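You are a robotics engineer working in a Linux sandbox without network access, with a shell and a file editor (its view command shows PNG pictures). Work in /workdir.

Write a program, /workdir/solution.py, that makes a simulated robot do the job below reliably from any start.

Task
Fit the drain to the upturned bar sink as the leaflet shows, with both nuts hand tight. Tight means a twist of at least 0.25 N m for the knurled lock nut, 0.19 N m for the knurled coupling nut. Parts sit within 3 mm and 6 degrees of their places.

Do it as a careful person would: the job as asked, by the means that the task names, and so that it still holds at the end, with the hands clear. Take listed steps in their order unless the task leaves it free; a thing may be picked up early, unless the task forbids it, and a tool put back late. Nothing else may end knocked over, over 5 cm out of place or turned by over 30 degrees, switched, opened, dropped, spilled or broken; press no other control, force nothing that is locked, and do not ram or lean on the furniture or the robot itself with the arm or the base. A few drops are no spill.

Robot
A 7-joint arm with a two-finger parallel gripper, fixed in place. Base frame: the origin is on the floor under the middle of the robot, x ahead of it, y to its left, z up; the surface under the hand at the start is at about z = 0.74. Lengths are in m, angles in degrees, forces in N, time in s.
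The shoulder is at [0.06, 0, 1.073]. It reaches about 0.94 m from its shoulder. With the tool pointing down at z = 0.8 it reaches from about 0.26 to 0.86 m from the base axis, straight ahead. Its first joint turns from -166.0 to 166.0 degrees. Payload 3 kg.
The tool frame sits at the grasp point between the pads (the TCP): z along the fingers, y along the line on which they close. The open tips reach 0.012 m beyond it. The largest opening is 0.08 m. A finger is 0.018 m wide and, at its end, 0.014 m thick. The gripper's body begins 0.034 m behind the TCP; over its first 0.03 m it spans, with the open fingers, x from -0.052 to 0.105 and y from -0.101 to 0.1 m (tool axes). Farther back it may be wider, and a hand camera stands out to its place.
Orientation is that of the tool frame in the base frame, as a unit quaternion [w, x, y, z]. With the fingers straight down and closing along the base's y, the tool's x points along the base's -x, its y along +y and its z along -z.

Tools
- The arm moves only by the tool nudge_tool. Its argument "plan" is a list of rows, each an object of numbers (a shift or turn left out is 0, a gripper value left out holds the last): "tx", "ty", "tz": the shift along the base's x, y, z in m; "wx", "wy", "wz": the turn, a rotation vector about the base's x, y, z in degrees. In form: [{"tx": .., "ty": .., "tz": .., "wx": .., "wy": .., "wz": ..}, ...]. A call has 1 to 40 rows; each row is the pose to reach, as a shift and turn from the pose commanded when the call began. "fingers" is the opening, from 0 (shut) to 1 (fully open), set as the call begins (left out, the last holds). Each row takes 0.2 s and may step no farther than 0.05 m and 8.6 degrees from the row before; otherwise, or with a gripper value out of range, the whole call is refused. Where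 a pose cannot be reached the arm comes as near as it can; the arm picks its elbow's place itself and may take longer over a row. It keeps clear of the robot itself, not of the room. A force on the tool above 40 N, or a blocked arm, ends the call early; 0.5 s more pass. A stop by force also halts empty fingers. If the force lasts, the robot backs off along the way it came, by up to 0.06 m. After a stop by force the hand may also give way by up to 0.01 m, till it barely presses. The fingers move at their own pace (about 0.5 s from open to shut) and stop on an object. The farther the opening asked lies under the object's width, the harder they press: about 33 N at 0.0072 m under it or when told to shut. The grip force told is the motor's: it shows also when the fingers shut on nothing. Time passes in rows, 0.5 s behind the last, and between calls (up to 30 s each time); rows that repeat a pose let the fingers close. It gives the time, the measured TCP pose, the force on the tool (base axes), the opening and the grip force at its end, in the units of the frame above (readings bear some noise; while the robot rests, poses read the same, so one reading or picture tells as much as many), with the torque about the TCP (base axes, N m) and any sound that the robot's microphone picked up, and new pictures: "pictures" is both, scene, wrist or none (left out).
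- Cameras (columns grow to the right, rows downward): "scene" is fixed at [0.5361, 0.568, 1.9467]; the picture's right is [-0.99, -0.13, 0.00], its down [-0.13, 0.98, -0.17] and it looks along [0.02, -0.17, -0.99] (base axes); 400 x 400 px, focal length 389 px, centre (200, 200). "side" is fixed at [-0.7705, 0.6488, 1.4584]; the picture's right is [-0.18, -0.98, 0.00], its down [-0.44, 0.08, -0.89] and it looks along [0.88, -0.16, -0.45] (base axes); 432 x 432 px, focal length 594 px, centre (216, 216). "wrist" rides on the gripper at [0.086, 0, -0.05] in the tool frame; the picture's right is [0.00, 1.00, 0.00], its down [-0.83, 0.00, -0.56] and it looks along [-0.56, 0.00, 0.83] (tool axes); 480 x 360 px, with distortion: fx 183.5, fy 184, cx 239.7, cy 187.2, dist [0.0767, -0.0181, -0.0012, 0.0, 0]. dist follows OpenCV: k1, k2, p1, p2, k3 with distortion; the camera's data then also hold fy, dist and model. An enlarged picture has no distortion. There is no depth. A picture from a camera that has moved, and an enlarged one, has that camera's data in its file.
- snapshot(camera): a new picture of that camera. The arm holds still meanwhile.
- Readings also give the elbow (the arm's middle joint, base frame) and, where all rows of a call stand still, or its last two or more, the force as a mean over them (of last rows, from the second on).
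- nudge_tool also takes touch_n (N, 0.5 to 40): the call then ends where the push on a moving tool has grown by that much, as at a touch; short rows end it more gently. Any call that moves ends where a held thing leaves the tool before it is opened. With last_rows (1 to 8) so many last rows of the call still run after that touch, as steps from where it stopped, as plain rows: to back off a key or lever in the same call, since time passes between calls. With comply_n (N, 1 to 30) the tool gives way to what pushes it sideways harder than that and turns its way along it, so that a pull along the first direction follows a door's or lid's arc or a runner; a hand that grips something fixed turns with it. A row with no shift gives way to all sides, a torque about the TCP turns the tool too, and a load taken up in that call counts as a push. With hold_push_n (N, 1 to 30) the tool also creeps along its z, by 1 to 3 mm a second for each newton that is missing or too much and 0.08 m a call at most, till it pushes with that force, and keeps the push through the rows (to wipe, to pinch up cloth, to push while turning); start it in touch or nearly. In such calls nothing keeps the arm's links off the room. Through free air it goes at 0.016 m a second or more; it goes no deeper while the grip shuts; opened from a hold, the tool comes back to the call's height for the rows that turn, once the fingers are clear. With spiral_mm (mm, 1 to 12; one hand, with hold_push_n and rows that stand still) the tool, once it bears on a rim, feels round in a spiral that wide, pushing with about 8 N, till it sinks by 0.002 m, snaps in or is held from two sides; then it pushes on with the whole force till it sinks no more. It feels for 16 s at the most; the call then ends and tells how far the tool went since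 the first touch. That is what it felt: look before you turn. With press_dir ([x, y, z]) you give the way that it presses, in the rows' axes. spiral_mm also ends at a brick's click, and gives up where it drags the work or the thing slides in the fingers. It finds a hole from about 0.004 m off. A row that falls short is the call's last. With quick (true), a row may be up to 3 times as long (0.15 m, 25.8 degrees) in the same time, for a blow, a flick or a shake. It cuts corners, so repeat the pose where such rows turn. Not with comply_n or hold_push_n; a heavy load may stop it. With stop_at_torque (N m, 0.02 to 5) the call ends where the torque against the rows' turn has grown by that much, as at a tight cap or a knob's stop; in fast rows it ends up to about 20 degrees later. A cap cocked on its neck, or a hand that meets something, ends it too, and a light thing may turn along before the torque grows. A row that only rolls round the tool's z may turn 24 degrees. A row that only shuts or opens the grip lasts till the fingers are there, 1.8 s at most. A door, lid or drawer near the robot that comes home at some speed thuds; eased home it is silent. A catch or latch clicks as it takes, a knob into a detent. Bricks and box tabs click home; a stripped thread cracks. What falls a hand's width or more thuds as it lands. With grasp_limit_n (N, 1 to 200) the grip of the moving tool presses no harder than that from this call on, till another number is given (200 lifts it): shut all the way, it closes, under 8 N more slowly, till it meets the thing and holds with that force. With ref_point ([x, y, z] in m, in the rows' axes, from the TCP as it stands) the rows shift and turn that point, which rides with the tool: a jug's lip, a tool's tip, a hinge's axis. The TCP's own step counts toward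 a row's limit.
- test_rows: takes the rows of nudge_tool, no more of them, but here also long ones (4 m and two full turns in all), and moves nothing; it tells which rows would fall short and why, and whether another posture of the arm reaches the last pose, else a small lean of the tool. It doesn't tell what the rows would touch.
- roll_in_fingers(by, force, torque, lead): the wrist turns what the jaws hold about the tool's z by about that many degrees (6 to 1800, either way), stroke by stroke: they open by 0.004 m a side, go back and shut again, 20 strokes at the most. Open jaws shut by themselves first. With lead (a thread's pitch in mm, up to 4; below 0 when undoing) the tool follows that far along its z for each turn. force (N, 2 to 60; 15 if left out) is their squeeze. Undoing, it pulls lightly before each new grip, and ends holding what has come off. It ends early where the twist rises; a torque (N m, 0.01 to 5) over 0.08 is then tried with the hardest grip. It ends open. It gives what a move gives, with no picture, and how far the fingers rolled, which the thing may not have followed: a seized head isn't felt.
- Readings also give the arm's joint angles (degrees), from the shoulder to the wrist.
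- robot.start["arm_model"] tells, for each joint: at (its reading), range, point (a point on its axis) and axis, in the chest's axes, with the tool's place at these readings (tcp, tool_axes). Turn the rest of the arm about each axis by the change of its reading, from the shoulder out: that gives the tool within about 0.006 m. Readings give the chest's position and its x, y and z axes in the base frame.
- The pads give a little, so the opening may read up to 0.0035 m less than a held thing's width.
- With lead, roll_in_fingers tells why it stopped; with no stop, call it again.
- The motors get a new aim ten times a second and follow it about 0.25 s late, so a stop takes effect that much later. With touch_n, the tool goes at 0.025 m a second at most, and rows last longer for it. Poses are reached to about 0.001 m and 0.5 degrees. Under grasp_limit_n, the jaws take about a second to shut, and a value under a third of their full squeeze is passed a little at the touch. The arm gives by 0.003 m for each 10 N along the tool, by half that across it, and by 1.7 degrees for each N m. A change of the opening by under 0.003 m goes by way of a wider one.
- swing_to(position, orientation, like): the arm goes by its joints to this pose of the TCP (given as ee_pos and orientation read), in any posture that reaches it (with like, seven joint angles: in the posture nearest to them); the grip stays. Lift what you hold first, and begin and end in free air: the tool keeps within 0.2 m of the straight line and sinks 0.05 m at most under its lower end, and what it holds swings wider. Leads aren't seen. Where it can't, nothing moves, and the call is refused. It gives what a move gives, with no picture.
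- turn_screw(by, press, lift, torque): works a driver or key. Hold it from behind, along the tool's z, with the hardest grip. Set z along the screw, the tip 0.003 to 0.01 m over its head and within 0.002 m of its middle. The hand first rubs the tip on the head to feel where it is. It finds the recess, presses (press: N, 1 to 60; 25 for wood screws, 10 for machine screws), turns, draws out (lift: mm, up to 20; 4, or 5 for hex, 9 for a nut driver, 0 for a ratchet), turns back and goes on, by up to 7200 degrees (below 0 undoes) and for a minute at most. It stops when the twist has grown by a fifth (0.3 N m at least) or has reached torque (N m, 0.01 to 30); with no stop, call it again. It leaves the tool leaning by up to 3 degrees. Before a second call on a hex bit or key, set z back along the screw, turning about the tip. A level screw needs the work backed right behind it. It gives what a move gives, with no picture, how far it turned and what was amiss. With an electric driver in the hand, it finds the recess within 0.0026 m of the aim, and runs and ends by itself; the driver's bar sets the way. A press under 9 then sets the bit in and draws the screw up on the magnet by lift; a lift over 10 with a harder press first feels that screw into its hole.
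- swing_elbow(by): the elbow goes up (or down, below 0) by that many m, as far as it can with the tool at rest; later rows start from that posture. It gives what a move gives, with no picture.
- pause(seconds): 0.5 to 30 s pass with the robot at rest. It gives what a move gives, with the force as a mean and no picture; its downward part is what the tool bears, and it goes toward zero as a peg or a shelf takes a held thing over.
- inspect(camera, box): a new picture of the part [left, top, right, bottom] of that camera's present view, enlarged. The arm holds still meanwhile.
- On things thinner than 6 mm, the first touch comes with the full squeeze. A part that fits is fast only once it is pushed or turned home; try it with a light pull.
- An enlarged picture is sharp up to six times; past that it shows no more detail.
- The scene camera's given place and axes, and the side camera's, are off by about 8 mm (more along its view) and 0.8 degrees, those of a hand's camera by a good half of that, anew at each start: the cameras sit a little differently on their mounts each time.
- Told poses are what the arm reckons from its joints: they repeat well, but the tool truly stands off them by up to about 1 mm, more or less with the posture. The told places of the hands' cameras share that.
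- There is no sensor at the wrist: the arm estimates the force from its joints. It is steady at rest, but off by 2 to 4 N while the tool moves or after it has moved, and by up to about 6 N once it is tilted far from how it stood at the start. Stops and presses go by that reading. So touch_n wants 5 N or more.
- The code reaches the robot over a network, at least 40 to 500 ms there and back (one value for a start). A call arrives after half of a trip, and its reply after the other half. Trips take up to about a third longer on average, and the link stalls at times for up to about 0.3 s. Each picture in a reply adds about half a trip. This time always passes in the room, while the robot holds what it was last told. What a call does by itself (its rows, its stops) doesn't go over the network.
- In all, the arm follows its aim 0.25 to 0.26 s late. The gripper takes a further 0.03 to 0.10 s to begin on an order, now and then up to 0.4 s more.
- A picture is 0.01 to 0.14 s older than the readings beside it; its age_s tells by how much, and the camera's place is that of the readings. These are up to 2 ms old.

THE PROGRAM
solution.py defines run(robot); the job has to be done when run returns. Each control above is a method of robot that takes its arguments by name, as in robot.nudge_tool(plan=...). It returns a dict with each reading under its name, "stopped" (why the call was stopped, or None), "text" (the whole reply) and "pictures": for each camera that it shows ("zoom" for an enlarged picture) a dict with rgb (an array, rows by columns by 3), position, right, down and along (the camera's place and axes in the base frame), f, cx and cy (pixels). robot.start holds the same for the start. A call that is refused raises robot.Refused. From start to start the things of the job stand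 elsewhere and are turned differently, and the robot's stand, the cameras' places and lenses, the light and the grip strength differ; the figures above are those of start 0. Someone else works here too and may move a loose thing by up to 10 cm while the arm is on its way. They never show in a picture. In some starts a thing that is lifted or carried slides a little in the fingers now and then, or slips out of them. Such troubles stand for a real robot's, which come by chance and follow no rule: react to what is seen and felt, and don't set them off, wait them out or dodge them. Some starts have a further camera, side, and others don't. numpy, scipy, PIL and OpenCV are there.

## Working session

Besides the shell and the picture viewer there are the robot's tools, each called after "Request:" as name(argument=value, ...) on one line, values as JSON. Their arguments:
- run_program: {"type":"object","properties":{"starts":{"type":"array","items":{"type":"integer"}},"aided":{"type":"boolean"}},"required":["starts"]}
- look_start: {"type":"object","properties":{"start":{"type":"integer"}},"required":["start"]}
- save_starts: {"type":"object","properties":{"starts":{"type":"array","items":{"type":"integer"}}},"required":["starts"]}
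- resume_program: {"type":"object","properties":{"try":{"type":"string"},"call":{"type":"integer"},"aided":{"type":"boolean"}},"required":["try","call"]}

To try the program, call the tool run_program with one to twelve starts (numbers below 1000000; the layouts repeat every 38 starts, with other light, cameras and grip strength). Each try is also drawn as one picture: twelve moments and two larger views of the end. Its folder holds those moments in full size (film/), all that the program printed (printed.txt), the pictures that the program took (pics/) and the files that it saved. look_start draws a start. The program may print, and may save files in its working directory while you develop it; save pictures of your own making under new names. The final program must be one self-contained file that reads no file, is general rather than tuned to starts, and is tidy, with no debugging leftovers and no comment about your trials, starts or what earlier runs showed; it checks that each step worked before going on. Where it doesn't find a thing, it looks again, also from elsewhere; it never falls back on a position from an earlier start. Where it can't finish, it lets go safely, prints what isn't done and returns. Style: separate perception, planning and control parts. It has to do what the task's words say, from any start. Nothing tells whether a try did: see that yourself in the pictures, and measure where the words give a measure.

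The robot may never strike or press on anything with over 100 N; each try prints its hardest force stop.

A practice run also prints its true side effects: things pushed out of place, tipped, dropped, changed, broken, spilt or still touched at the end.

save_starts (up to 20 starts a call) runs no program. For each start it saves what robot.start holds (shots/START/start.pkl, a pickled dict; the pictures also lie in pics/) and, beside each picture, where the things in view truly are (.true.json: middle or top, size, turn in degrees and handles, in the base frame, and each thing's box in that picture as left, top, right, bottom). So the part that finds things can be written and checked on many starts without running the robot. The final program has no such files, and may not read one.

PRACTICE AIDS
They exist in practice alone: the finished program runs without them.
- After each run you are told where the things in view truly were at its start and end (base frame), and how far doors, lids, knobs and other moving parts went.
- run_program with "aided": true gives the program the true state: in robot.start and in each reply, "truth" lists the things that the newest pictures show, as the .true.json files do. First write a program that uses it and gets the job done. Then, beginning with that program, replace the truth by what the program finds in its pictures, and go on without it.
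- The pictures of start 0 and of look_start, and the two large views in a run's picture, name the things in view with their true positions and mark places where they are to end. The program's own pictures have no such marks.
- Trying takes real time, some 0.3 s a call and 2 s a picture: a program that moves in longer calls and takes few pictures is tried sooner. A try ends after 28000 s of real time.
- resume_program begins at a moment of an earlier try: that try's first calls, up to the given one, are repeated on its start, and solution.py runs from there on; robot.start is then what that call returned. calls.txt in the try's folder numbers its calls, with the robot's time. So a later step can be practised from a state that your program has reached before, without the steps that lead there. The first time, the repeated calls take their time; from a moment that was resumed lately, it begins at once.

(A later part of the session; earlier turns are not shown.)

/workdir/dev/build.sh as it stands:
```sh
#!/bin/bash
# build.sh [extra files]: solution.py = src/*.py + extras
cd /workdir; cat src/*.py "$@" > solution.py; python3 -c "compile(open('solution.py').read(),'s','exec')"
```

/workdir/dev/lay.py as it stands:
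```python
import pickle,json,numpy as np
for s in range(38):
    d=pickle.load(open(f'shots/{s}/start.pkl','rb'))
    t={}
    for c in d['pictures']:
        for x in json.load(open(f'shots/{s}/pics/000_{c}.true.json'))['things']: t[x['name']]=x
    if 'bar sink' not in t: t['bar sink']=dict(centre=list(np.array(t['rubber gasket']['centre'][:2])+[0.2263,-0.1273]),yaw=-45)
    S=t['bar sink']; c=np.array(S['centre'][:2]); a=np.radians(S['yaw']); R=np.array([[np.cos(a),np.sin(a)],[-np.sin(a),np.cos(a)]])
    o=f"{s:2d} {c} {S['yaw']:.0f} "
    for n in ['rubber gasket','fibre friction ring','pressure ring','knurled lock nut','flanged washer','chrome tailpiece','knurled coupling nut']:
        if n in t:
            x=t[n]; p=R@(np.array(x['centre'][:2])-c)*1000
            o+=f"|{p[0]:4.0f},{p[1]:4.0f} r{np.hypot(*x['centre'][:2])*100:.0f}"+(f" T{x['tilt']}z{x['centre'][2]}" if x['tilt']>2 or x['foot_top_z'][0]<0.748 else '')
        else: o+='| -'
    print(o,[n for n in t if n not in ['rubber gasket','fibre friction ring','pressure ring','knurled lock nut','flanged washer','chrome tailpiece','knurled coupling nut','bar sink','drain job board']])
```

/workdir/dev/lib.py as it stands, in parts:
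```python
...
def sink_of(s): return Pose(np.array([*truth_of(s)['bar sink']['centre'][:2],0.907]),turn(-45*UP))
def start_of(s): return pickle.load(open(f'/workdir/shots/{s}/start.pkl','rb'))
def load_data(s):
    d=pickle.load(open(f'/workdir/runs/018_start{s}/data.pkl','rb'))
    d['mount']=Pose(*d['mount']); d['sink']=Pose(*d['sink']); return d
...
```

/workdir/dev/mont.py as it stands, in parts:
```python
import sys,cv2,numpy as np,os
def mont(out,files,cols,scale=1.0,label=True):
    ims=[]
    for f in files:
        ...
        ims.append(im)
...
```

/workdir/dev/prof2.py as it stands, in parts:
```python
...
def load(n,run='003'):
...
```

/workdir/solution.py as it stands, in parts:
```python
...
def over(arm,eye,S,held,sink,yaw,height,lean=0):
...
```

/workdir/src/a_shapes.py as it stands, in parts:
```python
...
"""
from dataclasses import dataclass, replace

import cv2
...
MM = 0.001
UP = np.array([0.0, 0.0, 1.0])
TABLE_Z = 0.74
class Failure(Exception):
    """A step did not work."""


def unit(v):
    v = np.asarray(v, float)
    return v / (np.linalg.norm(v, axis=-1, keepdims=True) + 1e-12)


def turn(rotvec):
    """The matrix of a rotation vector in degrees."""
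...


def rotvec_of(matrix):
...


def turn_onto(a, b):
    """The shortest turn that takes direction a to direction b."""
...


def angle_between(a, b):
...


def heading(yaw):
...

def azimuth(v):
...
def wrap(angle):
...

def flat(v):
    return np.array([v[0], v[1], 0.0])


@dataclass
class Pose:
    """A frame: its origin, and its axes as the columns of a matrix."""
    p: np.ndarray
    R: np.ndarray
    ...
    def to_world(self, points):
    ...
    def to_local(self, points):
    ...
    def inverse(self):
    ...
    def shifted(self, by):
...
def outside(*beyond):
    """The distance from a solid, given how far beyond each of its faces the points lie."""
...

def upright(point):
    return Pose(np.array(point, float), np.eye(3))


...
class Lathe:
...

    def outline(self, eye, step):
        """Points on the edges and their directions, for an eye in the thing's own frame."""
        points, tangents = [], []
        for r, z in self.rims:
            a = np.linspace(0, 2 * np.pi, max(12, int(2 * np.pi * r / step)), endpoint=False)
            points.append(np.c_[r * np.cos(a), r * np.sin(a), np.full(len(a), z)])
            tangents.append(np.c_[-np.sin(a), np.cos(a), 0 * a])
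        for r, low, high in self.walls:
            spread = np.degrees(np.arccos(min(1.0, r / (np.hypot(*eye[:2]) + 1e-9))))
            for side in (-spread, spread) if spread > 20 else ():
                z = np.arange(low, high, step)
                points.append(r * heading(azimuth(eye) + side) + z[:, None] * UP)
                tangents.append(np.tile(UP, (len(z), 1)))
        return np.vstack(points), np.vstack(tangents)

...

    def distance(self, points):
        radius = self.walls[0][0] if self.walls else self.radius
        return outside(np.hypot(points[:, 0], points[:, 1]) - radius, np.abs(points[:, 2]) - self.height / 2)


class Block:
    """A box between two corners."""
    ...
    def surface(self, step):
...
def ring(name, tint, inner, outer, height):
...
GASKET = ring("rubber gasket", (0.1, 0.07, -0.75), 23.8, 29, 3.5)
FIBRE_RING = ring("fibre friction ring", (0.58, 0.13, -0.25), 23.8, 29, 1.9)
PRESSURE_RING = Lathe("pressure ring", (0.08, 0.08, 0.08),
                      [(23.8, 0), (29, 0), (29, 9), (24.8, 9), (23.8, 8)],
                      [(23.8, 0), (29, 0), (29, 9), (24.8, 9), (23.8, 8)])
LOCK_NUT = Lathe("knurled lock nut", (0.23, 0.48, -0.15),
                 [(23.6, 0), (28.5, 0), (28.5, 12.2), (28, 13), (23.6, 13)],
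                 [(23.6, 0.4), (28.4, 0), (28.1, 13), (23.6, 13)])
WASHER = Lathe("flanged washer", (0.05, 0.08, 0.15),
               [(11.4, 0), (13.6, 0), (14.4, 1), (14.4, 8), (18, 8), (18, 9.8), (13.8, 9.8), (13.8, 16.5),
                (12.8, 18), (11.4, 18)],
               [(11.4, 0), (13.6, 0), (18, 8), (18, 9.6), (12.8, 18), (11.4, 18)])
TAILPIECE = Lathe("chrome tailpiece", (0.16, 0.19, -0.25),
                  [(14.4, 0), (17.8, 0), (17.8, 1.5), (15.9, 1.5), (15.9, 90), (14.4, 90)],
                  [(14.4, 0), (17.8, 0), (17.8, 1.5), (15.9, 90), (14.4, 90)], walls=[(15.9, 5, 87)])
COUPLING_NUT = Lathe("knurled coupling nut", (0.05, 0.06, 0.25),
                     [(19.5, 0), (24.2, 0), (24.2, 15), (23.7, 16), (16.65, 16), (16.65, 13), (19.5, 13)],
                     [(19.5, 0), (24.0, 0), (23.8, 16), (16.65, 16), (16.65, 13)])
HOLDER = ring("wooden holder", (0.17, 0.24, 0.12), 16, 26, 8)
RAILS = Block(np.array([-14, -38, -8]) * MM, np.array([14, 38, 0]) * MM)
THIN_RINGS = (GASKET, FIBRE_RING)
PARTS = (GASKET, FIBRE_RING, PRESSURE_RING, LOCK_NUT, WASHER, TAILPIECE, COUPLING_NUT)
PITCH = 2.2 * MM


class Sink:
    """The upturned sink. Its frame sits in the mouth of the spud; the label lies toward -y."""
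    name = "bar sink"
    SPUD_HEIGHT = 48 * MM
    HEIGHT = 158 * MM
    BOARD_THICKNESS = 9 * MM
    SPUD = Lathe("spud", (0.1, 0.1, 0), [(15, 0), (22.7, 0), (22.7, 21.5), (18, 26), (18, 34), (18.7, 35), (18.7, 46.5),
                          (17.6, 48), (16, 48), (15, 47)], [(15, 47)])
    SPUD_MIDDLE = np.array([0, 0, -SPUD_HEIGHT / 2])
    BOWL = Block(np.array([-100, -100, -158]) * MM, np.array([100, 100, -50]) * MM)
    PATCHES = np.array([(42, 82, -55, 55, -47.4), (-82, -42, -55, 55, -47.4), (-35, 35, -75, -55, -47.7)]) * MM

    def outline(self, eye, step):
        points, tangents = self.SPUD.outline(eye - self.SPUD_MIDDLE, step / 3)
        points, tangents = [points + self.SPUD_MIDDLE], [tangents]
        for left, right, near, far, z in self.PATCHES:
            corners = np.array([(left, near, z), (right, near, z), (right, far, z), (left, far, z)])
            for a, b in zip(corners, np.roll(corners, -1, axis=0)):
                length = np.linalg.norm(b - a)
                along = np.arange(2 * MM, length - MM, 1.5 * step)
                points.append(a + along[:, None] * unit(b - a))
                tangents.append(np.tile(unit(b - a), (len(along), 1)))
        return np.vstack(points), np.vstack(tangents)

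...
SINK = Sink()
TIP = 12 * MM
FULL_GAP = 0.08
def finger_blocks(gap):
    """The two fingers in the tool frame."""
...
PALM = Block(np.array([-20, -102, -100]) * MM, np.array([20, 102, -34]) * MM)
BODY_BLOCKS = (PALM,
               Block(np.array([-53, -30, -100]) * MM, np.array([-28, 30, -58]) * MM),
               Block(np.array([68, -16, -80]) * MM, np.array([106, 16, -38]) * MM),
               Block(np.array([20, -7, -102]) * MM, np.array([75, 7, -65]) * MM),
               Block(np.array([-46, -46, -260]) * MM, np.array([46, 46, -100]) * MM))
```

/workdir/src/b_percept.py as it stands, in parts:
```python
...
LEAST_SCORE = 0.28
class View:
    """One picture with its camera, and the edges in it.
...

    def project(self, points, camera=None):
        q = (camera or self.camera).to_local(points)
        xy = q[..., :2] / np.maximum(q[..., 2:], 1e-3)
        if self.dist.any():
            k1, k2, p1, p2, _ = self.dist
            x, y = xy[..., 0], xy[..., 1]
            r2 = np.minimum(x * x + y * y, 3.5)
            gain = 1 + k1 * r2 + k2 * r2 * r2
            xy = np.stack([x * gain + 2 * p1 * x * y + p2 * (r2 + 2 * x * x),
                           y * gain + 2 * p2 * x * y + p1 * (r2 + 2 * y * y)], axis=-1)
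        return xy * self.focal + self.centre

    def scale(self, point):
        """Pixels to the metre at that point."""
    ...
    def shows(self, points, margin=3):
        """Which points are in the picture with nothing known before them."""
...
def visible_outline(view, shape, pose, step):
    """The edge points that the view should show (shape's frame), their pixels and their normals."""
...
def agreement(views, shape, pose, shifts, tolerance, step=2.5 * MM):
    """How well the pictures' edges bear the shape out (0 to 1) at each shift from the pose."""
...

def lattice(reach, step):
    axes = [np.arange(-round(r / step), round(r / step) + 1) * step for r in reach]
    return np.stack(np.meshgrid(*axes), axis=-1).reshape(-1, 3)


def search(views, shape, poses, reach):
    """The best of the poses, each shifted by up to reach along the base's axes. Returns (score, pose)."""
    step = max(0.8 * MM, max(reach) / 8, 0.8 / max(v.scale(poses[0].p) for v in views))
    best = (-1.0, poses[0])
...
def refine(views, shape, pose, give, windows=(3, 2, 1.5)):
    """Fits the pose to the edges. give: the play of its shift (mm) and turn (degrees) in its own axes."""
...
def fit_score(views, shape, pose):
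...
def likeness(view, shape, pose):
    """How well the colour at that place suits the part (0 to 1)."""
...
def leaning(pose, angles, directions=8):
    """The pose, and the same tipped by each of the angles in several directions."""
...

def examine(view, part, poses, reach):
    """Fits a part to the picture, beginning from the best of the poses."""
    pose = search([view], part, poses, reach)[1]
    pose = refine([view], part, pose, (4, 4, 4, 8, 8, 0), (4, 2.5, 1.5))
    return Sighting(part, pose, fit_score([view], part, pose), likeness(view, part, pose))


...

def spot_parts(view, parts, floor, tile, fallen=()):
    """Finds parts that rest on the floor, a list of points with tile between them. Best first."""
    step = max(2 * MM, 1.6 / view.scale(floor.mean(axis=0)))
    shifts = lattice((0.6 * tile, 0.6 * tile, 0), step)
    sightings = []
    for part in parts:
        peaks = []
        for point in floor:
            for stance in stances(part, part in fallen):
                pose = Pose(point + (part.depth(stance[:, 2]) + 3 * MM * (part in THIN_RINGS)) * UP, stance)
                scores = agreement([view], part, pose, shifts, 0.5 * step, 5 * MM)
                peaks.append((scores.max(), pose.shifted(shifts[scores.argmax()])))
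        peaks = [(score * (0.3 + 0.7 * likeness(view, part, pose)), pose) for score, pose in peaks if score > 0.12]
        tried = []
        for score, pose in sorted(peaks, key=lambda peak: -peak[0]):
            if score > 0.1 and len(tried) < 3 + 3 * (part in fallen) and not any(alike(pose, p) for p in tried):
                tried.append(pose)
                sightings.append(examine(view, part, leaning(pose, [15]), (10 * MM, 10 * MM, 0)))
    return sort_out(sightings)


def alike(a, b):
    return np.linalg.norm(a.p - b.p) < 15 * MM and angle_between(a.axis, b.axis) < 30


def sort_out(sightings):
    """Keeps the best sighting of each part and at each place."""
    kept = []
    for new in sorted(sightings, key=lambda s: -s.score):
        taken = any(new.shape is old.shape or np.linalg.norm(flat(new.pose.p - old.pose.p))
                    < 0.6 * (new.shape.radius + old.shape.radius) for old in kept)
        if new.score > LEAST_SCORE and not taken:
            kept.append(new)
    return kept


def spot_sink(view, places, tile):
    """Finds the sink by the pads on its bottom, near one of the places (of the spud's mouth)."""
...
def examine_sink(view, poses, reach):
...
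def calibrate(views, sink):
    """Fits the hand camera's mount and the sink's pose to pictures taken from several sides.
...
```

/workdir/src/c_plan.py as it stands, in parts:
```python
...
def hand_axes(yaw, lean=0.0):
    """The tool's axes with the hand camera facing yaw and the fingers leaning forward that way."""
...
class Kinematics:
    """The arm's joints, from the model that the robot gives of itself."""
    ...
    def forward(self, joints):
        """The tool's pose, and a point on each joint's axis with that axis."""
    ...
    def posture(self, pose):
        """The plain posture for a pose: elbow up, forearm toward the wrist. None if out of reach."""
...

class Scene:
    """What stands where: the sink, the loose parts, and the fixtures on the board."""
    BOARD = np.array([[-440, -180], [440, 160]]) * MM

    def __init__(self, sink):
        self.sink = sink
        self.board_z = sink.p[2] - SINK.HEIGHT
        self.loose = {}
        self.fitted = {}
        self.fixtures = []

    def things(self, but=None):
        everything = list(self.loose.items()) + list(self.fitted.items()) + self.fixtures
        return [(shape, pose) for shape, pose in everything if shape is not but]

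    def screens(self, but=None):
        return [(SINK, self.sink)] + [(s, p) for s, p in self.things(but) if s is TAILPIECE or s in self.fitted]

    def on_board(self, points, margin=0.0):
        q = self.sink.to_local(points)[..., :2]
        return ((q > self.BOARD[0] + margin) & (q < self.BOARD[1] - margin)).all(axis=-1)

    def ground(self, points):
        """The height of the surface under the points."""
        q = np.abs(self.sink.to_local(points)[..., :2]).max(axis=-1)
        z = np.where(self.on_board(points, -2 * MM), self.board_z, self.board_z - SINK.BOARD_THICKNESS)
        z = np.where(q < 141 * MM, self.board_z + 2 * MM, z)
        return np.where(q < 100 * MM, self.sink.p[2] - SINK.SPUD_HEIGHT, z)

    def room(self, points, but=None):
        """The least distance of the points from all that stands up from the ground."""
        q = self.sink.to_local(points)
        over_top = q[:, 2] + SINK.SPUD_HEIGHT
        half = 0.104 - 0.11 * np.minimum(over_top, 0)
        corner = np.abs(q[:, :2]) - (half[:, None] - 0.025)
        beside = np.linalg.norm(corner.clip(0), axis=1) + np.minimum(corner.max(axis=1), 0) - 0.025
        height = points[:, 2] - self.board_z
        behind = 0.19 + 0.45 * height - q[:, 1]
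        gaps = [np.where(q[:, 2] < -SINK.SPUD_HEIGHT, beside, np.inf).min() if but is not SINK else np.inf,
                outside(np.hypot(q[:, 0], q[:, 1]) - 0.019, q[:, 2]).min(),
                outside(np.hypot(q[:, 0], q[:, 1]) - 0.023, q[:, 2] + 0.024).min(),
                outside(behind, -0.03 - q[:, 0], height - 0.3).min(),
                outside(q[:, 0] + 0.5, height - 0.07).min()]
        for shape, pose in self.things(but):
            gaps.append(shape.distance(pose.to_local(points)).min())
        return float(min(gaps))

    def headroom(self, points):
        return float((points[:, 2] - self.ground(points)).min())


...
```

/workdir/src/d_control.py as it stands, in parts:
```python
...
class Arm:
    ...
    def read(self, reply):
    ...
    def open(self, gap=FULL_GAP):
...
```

View /workdir/start0/pics/000_scene.png

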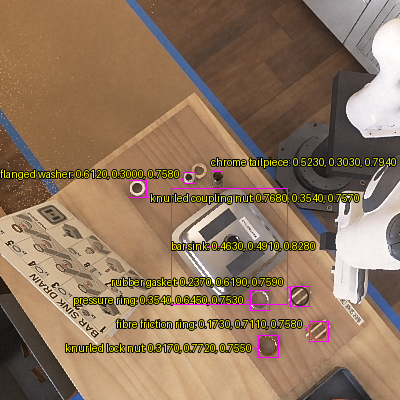

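View /workdir/start0/pics/000_side.png

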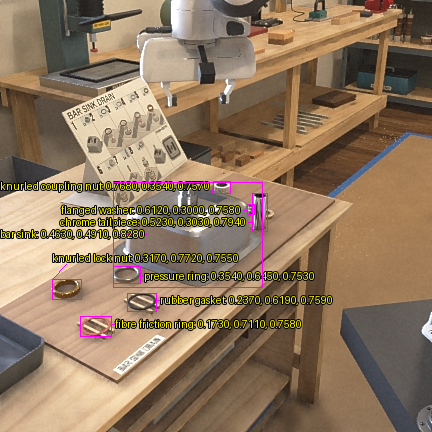

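```bash
cd /workdir && python3 dev/lay.py | cut -c1-170; ls runs/018_start1 runs/018_start1/pics | head -70
```

```text
 0 [0.463 0.491] -45 |-250, -69 r66|-361, -49 r73|-186,  32 r74|-302,  95 r83| 240, -30 r68| 175, -91 r60| 313, 119 r85 []
 1 [0.463 0.562] -45 |-250, -70 r73|-360, -50 r80|-194, 146 r91|-438, -95 r81| 182, -10 r72| 184, -88 r65| 290,   6 r76 []
 2 [0.463 0.491] -45 |-250, -69 r66|-361, -49 r73|-204,  36 r75|-332,  93 r84| 400,  33 r80| 354,-131 r64| 190, 120 r81 []
 3 [0.392 0.35 ] -45 |-250, -70 r51|-359, -49 r58|-318, 151 r73|-226,  28 r59| 267, 127 r72| 318,-117 r54| 354,  21 r67 []
 4 [0.463 0.421] -45 |-250, -70 r60|-360, -50 r66|-385,  65 r78|-250,-149 r52| 343,  15 r74| 221,  74 r74| 362, -55 r69 []
 5 [0.428 0.527] -45 |-250, -70 r68|-360, -50 r76|-271,  11 r77|-239, 165 r90 T16z0.754| 244,-151 r55| 302,  69 r78| 204, -28 r66 []
 6 [0.499 0.385] -45 |-251, -70 r58|-361, -49 r64|-344, 141 r81|-216,  95 r73| 327, -93 r67| 211,  51 r74| 296,  45 r77 []
 7 [0.357 0.456] -45 |-250, -70 r60|-360, -50 r68|-401, 103 r83|-298, 157 r82| 406, -14 r65| 216, 155 r74| 321,-132 r51 []
 8 [0.357 0.385] -45 |-250, -69 r53|-361, -49 r61|-352, 106 r73|-224, 156 r72| 193, -66 r49| 261, 141 r71| 194,   7 r56 []
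 9 [0.392 0.491] -45 |-250, -69 r64|-360, -49 r72|-354, 153 r89|-383,  32 r80| 357,  -8 r68| 187, -96 r54| 226, 144 r78 []
10 [0.357 0.385] -45 |-250, -69 r53|-361, -49 r61|-308, 164 r76 T16z0.752|-347,  39 r67| 351,-110 r53| 272,  -4 r58| 193,-159 r40 []
11 [0.286 0.456] -45 |-250, -70 r59|-360, -50 r68|-296, 156 r80|-295,  50 r71| 171,  18 r55| 276,   1 r55| 370,  12 r59 []
12 [0.3923 0.4917] -45 |-250, -70 r64|-360, -49 r72|-271,  94 r80|-375,  85 r84| 205, -30 r61| 338,-114 r58| 317,  -1 r67 []
13 [0.357 0.385] -45 |-250, -69 r53|-361, -49 r61|-322,-153 r51|-192, 165 r72 T16z0.754| 335,  79 r68| 356, -35 r59| 186,-122 r44 []
14 [0.357 0.385] -45 |-250, -69 r53|-361, -49 r61|-213,  11 r58|-402,  93 r75| 281, -35 r55| 399, -58 r60| 207,  40 r60 []
15 [0.428 0.527] -45 |-250, -70 r68|-360, -50 r76|-244,  80 r82|-376,  76 r87| 399,  28 r78| 214,-161 r53| 325, -86 r64 []
16 [0.392 0.421] -45 |-250, -70 r57|-359, -49 r65|-199,  41 r65|-346, 104 r77| 187,-100 r50| 317,  37 r68| 392,  33 r71 []
17 [0.463 0.491] -45 |-250, -69 r66|-361, -49 r73|-275,   5 r74|-348,  93 r85| 382,  65 r82| 251, 108 r82| 439, -21 r78 []
18 [0.322 0.421] -45 |-250, -71 r56|-360, -50 r64|-247,  70 r67|-285, 153 r77| 275,  40 r60| 282, 122 r68| 361,  32 r63 []
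19 [0.428 0.456] -45 |-250, -70 r62|-360, -50 r69|-200,-168 r51|-389, 122 r85| 292, 107 r78| 216, 154 r80| 412, -35 r71 []
20 [0.463 0.421] -45 |-250, -70 r60|-360, -50 r66|-320,-153 r55|-363, 137 r83| 227,   1 r68| 315,  60 r77| 234,-165 r53 []
21 [0.3573 0.4557] -45 |-250, -70 r60|-360, -50 r68|-244,-168 r51|-322,  29 r72| 190,  71 r66| 326,-140 r50| 217,-112 r49 []
22 [0.499 0.527] -45 |-250, -71 r71|-360, -50 r77|-243,  33 r80|-272,-144 r65| 294,-105 r68| 420, -20 r81| 187, -54 r69 []
23 [0.428 0.456] -45 |-250, -70 r62|-360, -50 r69|-250,-158 r54|-199, 141 r80| 211,-134 r53| 334,-136 r58| 215,  59 r71 []
24 [0.4983 0.4557] -45 |-250, -70 r64|-360, -49 r71|-204, 119 r81|-314, 144 r87| 194,-122 r60| 281, 113 r85| 204, 128 r84 []
25 [0.428 0.456] -45 |-250, -70 r62|-360, -50 r69|-232,  78 r75|-269,-164 r54| 370, -46 r68| 281, -78 r61| 202, 134 r78 []
26 [0.3923 0.4207] -45 |-250, -70 r57|-360, -49 r65|-213, 130 r74|-333,-151 r55| 382, -64 r63| 199, -82 r52| 369,   8 r68 []
27 [0.392 0.421] -45 |-250, -70 r57|-359, -49 r65|-341, 140 r80|-209,  18 r64| 372,-109 r58| 204,-151 r46| 218, -21 r59 []
28 [0.499 0.456] -45 |-250, -71 r64|-360, -50 r71|-206, 103 r80|-284,-143 r59| 259, 122 r85| 347,  59 r83| 261,-159 r59 []
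29 [0.4633 0.4917] -45 |-250, -70 r66|-360, -50 r73|-359,-138 r66|-319, 145 r89| 281, -28 r70| 194,-148 r56| 335,-105 r65 []
30 [0.357 0.456] -45 |-250, -70 r60|-360, -50 r68|-242,  85 r73|-375,  51 r77| 407, -83 r60| 315, -42 r59| 214, 120 r71 []
31 [0.3573 0.4557] -45 |-250, -70 r60|-360, -50 r68|-201,-156 r50|-372, 135 r84| 328,  88 r71| 192,-126 r47| 317,  -5 r62 []
32 [0.428 0.456] -45 |-250, -70 r62|-360, -50 r69|-251, 162 r83 T17z0.753|-388,-136 r64| 368, -93 r64| 409,  39 r77| 256,-163 r52 []
33 [0.4983 0.5267] -45 |-250, -70 r71|-360, -49 r77|-232,  35 r80|-384,  41 r87| 211,-166 r59| 205,  29 r78| 389,  -5 r81 []
34 [0.499 0.456] -45 |-250, -71 r64|-360, -50 r71|-322,  76 r81|-416,  46 r82| 259,-143 r61| 204,   8 r72| 234, 144 r86 []
35 [0.428 0.456] -45 |-250, -70 r62|-360, -50 r69|-334,-154 r59|-199,  74 r73| 349,-103 r62| 217,  62 r71| 223,-153 r51 []
36 [0.4983 0.3857] -45 |-250, -70 r58|-360, -49 r64|-258, 134 r78|-389,  84 r77| 292, 133 r84| 275,-117 r62| 211,  77 r76 []
37 [0.4283 0.3857] -45 |-250, -70 r55|-360, -50 r62|-404,  32 r71|-268, 153 r77| 210, -40 r59| 200,  74 r69| 403, -95 r65 []
runs/018_start1:
calls.txt
d001_cal.png
d002_cal.png
d003_cal.png
d004_cal.png
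d005_cal.png
d006_cal.png
data.pkl
film
film.png
pics
printed.txt
solution.py

runs/018_start1/pics:
000_scene.json
000_scene.png
000_side.json
000_side.png
000_wrist.json
000_wrist.png
001_wrist.json
001_wrist.png
004_zoom.json
004_zoom.png
007_zoom.json
007_zoom.png
009_zoom.json
009_zoom.png
012_zoom.json
012_zoom.png
016_zoom.json
016_zoom.png
018_zoom.json
018_zoom.png
021_wrist.json
021_wrist.png
022_zoom.json
022_zoom.png
023_zoom.json
023_zoom.png
025_wrist.json
025_wrist.png
026_zoom.json
026_zoom.png
027_zoom.json
027_zoom.png
030_wrist.json
030_wrist.png
031_zoom.json
031_zoom.png
033_wrist.json
033_wrist.png
034_zoom.json
034_zoom.png
037_wrist.json
037_wrist.png
038_zoom.json
038_zoom.png
040_wrist.json
040_wrist.png
041_zoom.json
041_zoom.png
044_wrist.json
044_wrist.png
045_zoom.json
045_zoom.png
047_wrist.json
047_wrist.png
```

```bash
cd /workdir && cat > /tmp/m.py <<'E'
exec(open('/workdir/dev/lib.py').read())
ims=[]
for s in (1,5):
    d=load_data(s)
    for tag,p,a in d['data']:
        if tag.startswith('survey') and 'dist' not in p: ims.append(p['rgb'][...,::-1].copy())
d=load_data(1)
for tag,p,a in d['data']:
    if tag in('wide flanged washer','near chrome tailpiece'): ims.append(p['rgb'][...,::-1].copy())
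mont('/tmp/a.png',ims,3)
E
python3 /tmp/m.py
```

```text
(no output)
```

View /tmp/a.png

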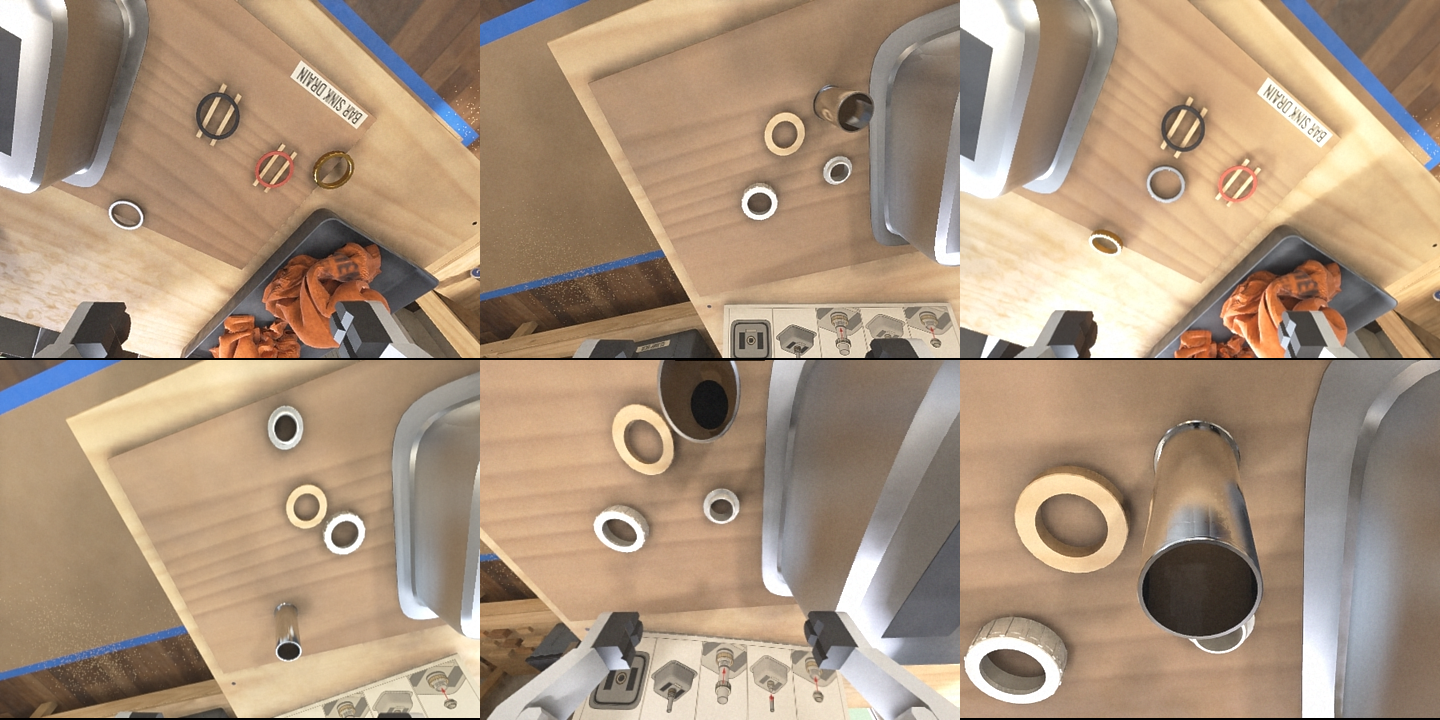

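```bash
cd /workdir && cat > /tmp/h.py <<'E'
exec(open('/workdir/dev/lib.py').read())
np.set_printoptions(precision=1)
for s in (1,5,11,25):
    d=load_data(s); sk=d['sink']
    vs=[View(p,d['mount'],[(SINK,sk)]) for tag,p,a in d['data'] if (tag.startswith('wide') or tag=='survey1') ]
    c=sk.to_world([.25,-.07,-.154])
    vs=[v for v in vs if v.shows(c[None],30)[0] and np.linalg.norm(v.camera.p-c)<0.4]
    res=[]
    for ri in (15,16,17,18):
      for ro in (25,26,27,28,29):
        for h in (4,6,8,10):
            H=ring('h',(0,0,0),ri,ro,h)
            sc,p=search(vs,H,[upright(sk.to_world([.25,-.07,-.158+h/2000]))],(0.015,0.015,0))
            res.append((sc,ri,ro,h,sk.to_local(p.p)*1000))
    res.sort(key=lambda r:-r[0]); print(s,len(vs)); [print('  ',r) for r in res[:3]]
E
python3 /tmp/h.py
```

```text
1 5
   (0.45971900277043204, 15, 25, 6, array([ 239.8,  -68.7, -155. ]))
   (0.4591637787699538, 16, 25, 6, array([ 239.8,  -68.7, -155. ]))
   (0.45828328906660776, 15, 25, 8, array([ 239.8,  -68.7, -154. ]))
5 4
   (0.5354337346391409, 15, 25, 6, array([ 239.4,  -69.1, -155. ]))
   (0.5339927980356106, 16, 25, 6, array([ 239.4,  -69.1, -155. ]))
   (0.5338884932471003, 15, 25, 8, array([ 239.4,  -70. , -154. ]))
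11 4
   (0.4722503341310207, 15, 25, 4, array([ 238.9,  -67.8, -156. ]))
   (0.47219994332714926, 16, 25, 4, array([ 239.4,  -68.3, -156. ]))
   (0.4666632228843762, 15, 25, 6, array([ 239.4,  -68.3, -155. ]))
25 4
   (0.5450835359078017, 15, 25, 4, array([ 239.4,  -68.2, -156. ]))
   (0.5172609662990411, 16, 25, 4, array([ 239.4,  -68.2, -156. ]))
   (0.5112267762318733, 15, 25, 6, array([ 239.8,  -68.7, -155. ]))
```

```bash
cd /workdir && grep -h "roll_" runs/*/printed.txt | cut -c1-420; grep -h "left the tool" runs/*/printed.txt | cut -c1-260 | head -3;  grep -h "touch_n" runs/013_start0/printed.txt | cut -c1-260 | head -8; grep -h "stop_at" runs/*/printed.txt | cut -c1-260 | head -5; python3 - <<'E'
import pickle
for s in range(0,38,4):
    d=pickle.load(open(f'/workdir/shots/{s}/start.pkl','rb')); print(s,d['ee_pos'],d['orientation'],d['joint angles'])
E
```

```text
   [206] roll_ n0 {'by': 720, 'force': 15, 'torque': 0.4, 'lead': 2.2} p[463.5 491.1 888.3] F[-0.1  0.1  0. ] Mz-0.02 g72.0/0.1 j3 9 fingers rolled: 720.0 | strokes: 6
   [244] roll_ n0 {'by': 720, 'force': 15, 'torque': 0.4, 'lead': 2.2} p[463.2 491.3 886.8] F[0.6 0.  0.4] Mz-0.06 g69.4/0.0 j3 13 fingers rolled: 376.0 | strokes: 5 | stopped: the twist at the wrist rose to the torque asked for
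   [261] roll_ n0 {'by': 720, 'force': 15, 'torque': 0.4, 'lead': 2.2} p[463.  491.5 886.8] F[0.3 0.7 0.1] Mz0.0 g70.7/0.0 j3 13 fingers rolled: 59.0 | strokes: 2 | stopped: the twist at the wrist rose to the torque asked for
   [123] roll_ n0 {'by': 1800, 'force': 15, 'torque': 0.4, 'lead': 2.2} p[464.5 489.4 895.8] F[-0.9  0.3  0.8] Mz-0.03 g42.7/12.9 j3 2 fingers rolled: 0.0 | strokes: 0 | stopped: the jaws are shut, and hold nothing
   [193] roll_ n0 {'by': 1800, 'force': 15, 'torque': 0.4, 'lead': 2.2} p[463.3 491.6 887. ] F[ 0.3  0.6 -0.2] Mz0.12 g71.8/0.1 j3 -16 fingers rolled: 1020.0 | strokes: 7
   [71] nudge n6  p[238.3 619.2 782.8] F[0.5 0.5 0.3] Mz-0.05 g50.1/0.0 j3 6 stopped in row 6: the held thing left the tool; the commanded pose is now the measured one
   [87] nudge n1  p[267.7 619.6 783.7] F[ 0.   0.3 -0.3] Mz0.08 g39.8/0.0 j3 6 stopped in row 1: the held thing left the tool; the commanded pose is now the measured one
   [10] nudge n9 {'touch_n': 5} p[218.7 637.2 769.1] F[0.  0.3 1.8] Mz0.05 g11.0/0.0 j3 4 stopped in row 9: the force on the tool changed by as much as was asked; the commanded pose now lies on the row's line, as far along as the tool got
   [25] nudge n4 {'touch_n': 6} p[444.7 508.7 919.9] F[ 0.  -0.1  1.3] Mz0.03 g5.8/17.0 j3 0 
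   [59] nudge n15 {'touch_n': 6} p[463.3 490.7 876.4] F[1.3 0.8 1.6] Mz0.15 g57.4/9.5 j3 1 
   [91] nudge n16 {'touch_n': 6} p[463.5 491.4 878.4] F[0.3 0.5 1.5] Mz0.0 g57.1/22.4 j3 0 
   [124] nudge n14 {'touch_n': 6} p[463.5 491.7 894.9] F[-0.4  0.3  1.1] Mz0.08 g56.2/23.4 j3 0 stopped in row 12: the force on the tool changed by as much as was asked; the commanded pose now lies on the row's line, as far along as the tool got
   [221] nudge n10 {'touch_n': 6} p[462.6 490.3 922.3] F[0.  0.4 0.4] Mz-0.06 g34.2/13.7 j3 -6 stopped in row 9: the force on the tool changed by as much as was asked; the commanded pose now lies on the row's line, as far along as the tool got
   [254] nudge n11 {'touch_n': 6} p[463.5 491.2 982.2] F[ 0.4 -0.5  4.2] Mz0.0 g31.7/22.7 j3 -6 
   [293] nudge n27 {'touch_n': 6} p[463.1 491.1 971.7] F[-0.2  0.9  0.7] Mz0.35 g46.7/20.0 j3 -0 
0 [0.2674, 0.4918, 1.1652] [0.0, 0.0, 1.0, 0.0] [66.9, -5.1, 0.2, 110.6, 0.0, 74.5, 67.2]
4 [0.1496, 0.4985, 1.0859] [0.0, 0.0, 1.0, 0.0] [79.1, -7.6, 0.7, 125.2, 0.1, 62.5, 79.7]
8 [0.4249, 0.3642, 1.1034] [0.0, 0.001, 1.0, 0.0] [44.6, -6.8, 0.4, 121.6, 0.1, 65.2, 44.9]
12 [0.0402, 0.4324, 1.1115] [0.0, 0.0, 1.0, 0.0] [62.0, -24.6, 27.4, 135.1, 11.9, 67.5, 82.6]
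16 [0.2706, 0.2649, 1.1558] [0.0, 0.0, 1.0, 0.0] [6.9, -50.0, 32.7, 141.8, 24.6, 83.9, 26.5]
20 [0.2814, 0.3953, 1.1337] [0.0, 0.0, 1.0, 0.0] [66.3, -18.8, -4.9, 129.4, -1.7, 69.4, 62.2]
24 [0.0728, 0.4279, 1.0788] [0.0, 0.0, 1.0, 0.0] [68.0, -22.2, 18.9, 139.6, 8.0, 61.8, 81.8]
28 [0.1464, 0.4598, 1.0781] [0.0, 0.0, 1.0, 0.0] [79.2, -13.9, 0.1, 133.0, 0.0, 61.0, 79.3]
32 [0.3483, 0.4286, 1.1109] [0.0, 0.0, 1.0, 0.0] [56.0, -6.9, 0.1, 120.6, 0.0, 66.3, 56.1]
36 [0.1586, 0.4612, 1.1267] [0.0, 0.001, 1.0, 0.0] [77.4, -15.3, 0.5, 127.0, 0.1, 68.3, 78.0]
```

```bash
cd /workdir && cat > dev/t7.py <<'E'
exec(open('/workdir/dev/lib.py').read())
import time
np.set_printoptions(precision=0)
for s in range(0,38,int(sys.argv[1])):
    st=start_of(s); tr=sink_of(s); out=[]
    for cam in ('scene','wrist'):
        v=View(st['pictures'][cam])
        pl=lattice((0.9,0.9,0),0.12)+0.907*UP; r=np.hypot(*pl[:,:2].T); pl=pl[(r>0.3)&(r<0.9)]; pl=pl[v.shows(pl,10)]
        t=time.time(); x=spot_sink(v,pl,0.12)
        out.append(f"{cam} n{len(pl)} {x.fit:.2f} err{(x.pose.p-tr.p)*1000} yaw {azimuth(x.pose.R[:,0]):.0f} {time.time()-t:.0f}s")
    print(s,' | '.join(out),flush=True)
E
timeout 500 python3 dev/t7.py 3
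```

```text
0 scene n42 0.62 err[-5. -3. -8.] yaw -44 3s | wrist n34 0.49 err[-0.  1. -1.] yaw -45 2s
3 scene n43 0.30 err[ 128. -323.   -3.] yaw -154 3s | wrist n33 0.68 err[ 6.  5. -7.] yaw -46 2s
6 scene n51 0.62 err[ 2.  4. -1.] yaw -45 3s | wrist n38 0.52 err[3. 6. 0.] yaw -45 3s
9 scene n48 0.67 err[-3. 15. -4.] yaw -44 3s | wrist n39 0.57 err[-0. 11.  1.] yaw -44 3s
12 scene n43 0.68 err[ -2.   3. -13.] yaw -45 3s | wrist n45 0.56 err[ 1. -3. -1.] yaw 135 3s
15 scene n41 0.62 err[ 2. 15. -4.] yaw -45 3s | wrist n38 0.65 err[-2.  3.  0.] yaw -45 3s
18 scene n45 0.61 err[16. 10. -3.] yaw -45 3s | wrist n34 0.64 err[-1.  1. -3.] yaw -45 2s
21 scene n52 0.62 err[ 0.  2. 14.] yaw -44 3s | wrist n30 0.28 err[  26. -283.    2.] yaw 46 2s
24 scene n29 0.69 err[-18.   9.   1.] yaw -44 2s | wrist n40 0.51 err[  2. -13.   5.] yaw -45 3s
27 scene n51 0.66 err[ 3.  1. -3.] yaw -45 3s | wrist n40 0.57 err[-1. -4.  3.] yaw -45 3s
30 scene n37 0.72 err[-5.  9. -1.] yaw -45 2s | wrist n38 0.58 err[3. 2. 3.] yaw -45 3s
33 scene n36 0.73 err[  6.   8. -22.] yaw -45 2s | wrist n46 0.51 err[13.  9.  5.] yaw -45 3s
36 scene n40 0.69 err[ 4. 10. -7.] yaw -45 2s | wrist n40 0.54 err[  1.   3. -12.] yaw -45 3s
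```

```bash
cd /workdir && cp -r src src_ctx2 && python3 - <<'E'
import re
p='src/a_shapes.py'; s=open(p).read()
s=s.replace('HOLDER = ring("wooden holder", (0.17, 0.24, 0.12), 16, 26, 8)','HOLDER = ring("wooden holder", (0.17, 0.24, 0.12), 15.5, 25, 6)')
s=s.replace("from dataclasses import dataclass, replace\n","import copy\nfrom dataclasses import dataclass\n")
s=s.replace('''    def distance(self, points):
        radius = self.walls''','''    def frame(self, margin=0.0):
        """Points round the thing, that far outside it."""
        return np.array([(self.radius + margin) * heading(a) + side * (self.height + margin) / 2 * UP
                         for a in range(0, 360, 20) for side in (-1, 1)])

    def distance(self, points):
        radius = self.walls''')
s=s.replace('''    def outline(self, eye, step):
        points, tangents = self.SPUD''','''    def frame(self, half):
        """Points round the spud and the bottom, out to half on each side."""
        return np.array([(x, y, -self.SPUD_HEIGHT) for x in (-half, half) for y in (-half, half)] + [(0, 0, 0.02)])

    def outline(self, eye, step):
        points, tangents = self.SPUD''')
s=s.replace('''

def upright(point):''','''

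def lattice(reach, step):
    axes = [np.arange(-round(r / step), round(r / step) + 1) * step for r in reach]
    return np.stack(np.meshgrid(*axes), axis=-1).reshape(-1, 3)


def upright(point):''')
s=s.replace('''def flat(v):
    return np.array([v[0], v[1], 0.0])
''','''def flat(v):
    return np.array([v[0], v[1], 0.0])


def apart(a, b):
    """The distance between two points as seen from above."""
    return float(np.hypot(a[0] - b[0], a[1] - b[1]))
''')
s=s.replace('''THIN_RINGS = (GASKET, FIBRE_RING)
''','''THIN_RINGS = (GASKET, FIBRE_RING)
WIDE_RINGS = (GASKET, FIBRE_RING, PRESSURE_RING, LOCK_NUT)
''')
s=s.replace('''PITCH = 2.2 * MM

''','''PITCH = 2.2 * MM


class Handling:
    """How a part is held and where it goes, in mm and N.

    width: what the fingers close on. toe: the height of the fingertips over the part's foot.
    entry: the top of what it has to pass; seat: where its foot comes to rest; both over the spud's mouth.
    """

    def __init__(self, force, width, toe, entry, seat):
        self.force = force
        self.width, self.toe, self.entry, self.seat = np.array([width, toe, entry, seat]) * MM


HANDLING = {GASKET: Handling(15, 5.2, -4.5, 0, -48),
            FIBRE_RING: Handling(8, 58, -4.5, 0, -44.5),
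            PRESSURE_RING: Handling(25, 58, 1.5, 0, -42.6),
            LOCK_NUT: Handling(25, 57, 2.5, 0, -27),
            WASHER: Handling(15, 27.6, 11.5, 0, -8),
            TAILPIECE: Handling(25, 31.8, 56, 10, 1.9),
            COUPLING_NUT: Handling(20, 48.4, 3, 92, 0)}
TIGHT_SEAT = {LOCK_NUT: -33.6 * MM, COUPLING_NUT: -8 * MM}
TIGHT_TWIST = {LOCK_NUT: 0.25, COUPLING_NUT: 0.19}

''')
open(p,'w').write(s)

p='src/b_percept.py'; s=open(p).read()
s=s.replace('''def lattice(reach, step):
    axes = [np.arange(-round(r / step), round(r / step) + 1) * step for r in reach]
    return np.stack(np.meshgrid(*axes), axis=-1).reshape(-1, 3)


''','')
s=s.replace('''    def project(self, points, camera=None):''','''    def seen_from(self, camera, screens):
        """The same lens at another place, to tell what it would show."""
        view = copy.copy(self)
        view.camera, view.screens = camera, list(screens)
        return view

    def project(self, points, camera=None):''')
s=s.replace('''def examine(view, part, poses, reach):
    """Fits a part to the picture, beginning from the best of the poses."""
    pose = search([view], part, poses, reach)[1]
    pose = refine([view], part, pose, (4, 4, 4, 8, 8, 0), (4, 2.5, 1.5))
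''','''def examine(view, part, poses, reach):
    """Fits a part to the picture, beginning from the best of the poses. From afar, its height and tilt stay."""
    pose = search([view], part, poses, reach)[1]
    give = (4, 4, 4, 8, 8, 0) if view.scale(pose.p) * MM > 2.2 else (4, 4, 0.3, 0.5, 0.5, 0)
    pose = refine([view], part, pose, give, (4, 2.5, 1.5))
''')
a=s.index('def spot_parts'); b=s.index('def alike')
s=s[:a]+'''def spot_parts(view, parts, floor, tile, fallen=()):
    """Finds parts that rest on the floor, a list of points with tile between them. Best first."""
    step = max(2 * MM, 1.6 / view.scale(floor.mean(axis=0)))
    shifts = lattice((0.6 * tile, 0.6 * tile, 0), step)
    sightings = []
    for part in parts:
        peaks = []
        for point in floor:
            for stance in stances(part, part in fallen):
                pose = Pose(point + part.depth(stance[:, 2]) * UP, stance)
                scores = agreement([view], part, pose, shifts, 0.5 * step, 5 * MM)
                peaks.append((scores.max(), pose.shifted(shifts[scores.argmax()])))
        peaks = [(score * (0.3 + 0.7 * likeness(view, part, pose)), pose) for score, pose in peaks if score > 0.12]
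        tried = []
        for score, pose in sorted(peaks, key=lambda peak: -peak[0]):
            if score > 0.1 and len(tried) < 3 + 3 * (part in fallen) and not any(alike(pose, p) for p in tried):
                tried.append(pose)
                sightings.append(examine(view, part, leaning(pose, [15]) + raised(view, part, pose), (8 * MM, 8 * MM, 0)))
    return sort_out(sightings)


def raised(view, part, pose):
    """Where else a part that shows at the pose may be: up on the rails, or down on the table."""
    sight = (view.camera.p - pose.p) / (view.camera.p - pose.p)[2]
    heights = (-9 * MM, RAILS_HEIGHT) if part in THIN_RINGS else (-9 * MM,)
    return [pose.shifted(height * sight) for height in heights]


'''+s[b:]
s=s.replace("np.linalg.norm(flat(new.pose.p - old.pose.p))\n                    < 0.6","apart(new.pose.p, old.pose.p)\n                    < 0.6")
open(p,'w').write(s)
p='src/a_shapes.py'; s=open(p).read()
s=s.replace('RAILS = Block(np.array([-14, -38, -8]) * MM, np.array([14, 38, 0]) * MM)','RAILS_HEIGHT = 8 * MM\nRAILS = Block([-14 * MM, -38 * MM, 0], [14 * MM, 38 * MM, RAILS_HEIGHT])')
open(p,'w').write(s)

p='src/c_plan.py'; s=open(p).read()
s=s[:s.index('class Scene')]+'''class Scene:
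    """What stands where. The bench's frame is the sink's first, with y away from the robot."""
    BOARD = np.array([[-440, -180], [440, 160]]) * MM
    TILE = 0.06

    def __init__(self, sink):
        self.sink = sink
        self.bench = sink if sink.R[:, 1] @ sink.p > 0 else sink.turned(turn(180 * UP), sink.p)
        self.board_z = sink.p[2] - SINK.HEIGHT
        self.loose = []
        self.fitted = {}
        self.rails = []
        self.ruled_out = []

    def on_axis(self, part, foot):
        """The pose of a part on the spud's axis with its foot that high over the mouth."""
        return upright(self.sink.p + (foot + part.height / 2) * UP)

    def foot(self, part, pose):
        """How high over the spud's mouth the middle of the part's foot is."""
        return pose.p[2] - part.height / 2 - self.sink.p[2]

    def note_fitted(self, part, pose):
        self.fitted[part] = self.sink.inverse() @ pose

    def best(self, part):
        """The best sighting of a loose part, or None."""
        return max((s for s in self.loose if s.shape is part), key=lambda s: s.score, default=None)

    def note(self, sighting):
        """Takes a sighting in place of any other at its place."""
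        part, place = sighting.shape, sighting.pose.p
        if any(shape is part and apart(p, place) < 0.02 for shape, p in self.ruled_out):
            return
        self.loose = [s for s in self.loose if apart(s.pose.p, place) > 0.6 * (s.shape.radius + part.radius)]
        self.loose.append(sighting)
        if part in THIN_RINGS and abs(place[2] - part.height / 2 - self.board_z - RAILS_HEIGHT) < 3.5 * MM:
            self.rails = [pose for pose in self.rails if apart(pose.p, place) > 0.03]
            self.rails.append(Pose(flat(place) + self.board_z * UP, self.bench.R))

    def forget(self, part):
        self.loose = [s for s in self.loose if s.shape is not part]

    def things(self, but=()):
        everything = [(s.shape, s.pose) for s in self.loose] + [(RAILS, pose) for pose in self.rails]
        everything += [(part, self.sink @ pose) for part, pose in self.fitted.items()]
        return [(shape, pose) for shape, pose in everything if shape not in but]

    def screens(self, *but):
        """What may hide other things from a camera."""
        return [(SINK, self.sink)] + [(s, p) for s, p in self.things(but) if s is TAILPIECE or s in self.fitted]

    def ground(self, points):
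        """The height of the surface under the points."""
        q = self.bench.to_local(points)[..., :2]
        on_board = ((q > self.BOARD[0]) & (q < self.BOARD[1])).all(axis=-1)
        out = np.abs(self.sink.to_local(points)[..., :2]).max(axis=-1)
        z = np.where(on_board, self.board_z, self.board_z - SINK.BOARD_THICKNESS)
        z = np.where(out < 141 * MM, self.board_z + 2 * MM, z)
        return np.where(out < 100 * MM, self.sink.p[2] - SINK.SPUD_HEIGHT, z)

    def floor(self, middle, half, with_top):
        """Points spread over where a part may rest within half of the middle."""
        points = self.sink.to_world(lattice((0.7, 0.4, 0), self.TILE))
        out = np.abs(self.sink.to_local(points)[:, :2]).max(axis=1)
        points = points[(out > 0.15) | (with_top & (out < 0.15))]
        points = points[np.abs((points - middle) @ self.bench.R)[:, :2].max(axis=1) < half + self.TILE / 2]
        return np.c_[points[:, :2], self.ground(points)]

    def room(self, points, but=()):
        """The least distance of the points from all that stands up from the ground."""
        q, b = self.sink.to_local(points), self.bench.to_local(points)
        over_top, off_axis = q[:, 2] + SINK.SPUD_HEIGHT, np.hypot(q[:, 0], q[:, 1])
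        corner = np.abs(q[:, :2]) - (0.079 - 0.11 * np.minimum(over_top, 0))[:, None]
        height = points[:, 2] - self.board_z
        bowl = np.where(over_top < -2 * MM, outside(*corner.T) - 0.025, np.inf)
        spud = np.minimum(outside(off_axis - 0.019, q[:, 2]), outside(off_axis - 0.023, q[:, 2] + 0.024))
        leaflet = outside(0.9 * (0.19 + 0.45 * height - b[:, 1]), -0.03 - b[:, 0], height - 0.3)
        tray = outside(b[:, 0] + 0.5, height - 0.07)
        others = [shape.distance(pose.to_local(points)) for shape, pose in self.things(but)]
        return float(np.min([bowl, spud, leaflet, tray] + others))

    def headroom(self, points):
        return float((points[:, 2] - self.ground(points)).min())


BODY_POINTS = np.vstack([block.surface(7 * MM) for block in BODY_BLOCKS[:-1]] + [BODY_BLOCKS[-1].surface(15 * MM)])


def finger_points(gap):
    return np.vstack([block.surface(4 * MM) for block in finger_blocks(gap)])


@dataclass
class Grasp:
    pose: Pose
    opening: float
    hover: Pose


class Planner:
    """Chooses the hand's poses and the ways between them."""
    WRIST_REACH = 0.712
    SPINS = np.arange(-105, 196, 15)
    LEANS = (0, 8, -8, 15, -15, -22, -30, -38)

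    def __init__(self, kinematics, scene):
        self.kinematics, self.scene = kinematics, scene
        self.shoulder = kinematics.shoulder

    def bearing(self, point):
        return azimuth(point - self.shoulder)

    def polar(self, pose):
        """A hand's pose as its radius, bearing, height, spin from that bearing, and tip."""
        level = pose.R @ hand_axes(0).T
        yaw = np.degrees(2 * np.arctan2(*Rotation.from_matrix(level).as_quat()[2:]))
        bearing = self.bearing(pose.p)
        return np.r_[apart(pose.p, self.shoulder), bearing, pose.p[2], wrap(yaw - bearing - 45) + 45,
                     rotvec_of(turn(-yaw * UP) @ level)[:2]]

    def from_polar(self, polar):
        radius, bearing, z, spin, *tip = polar
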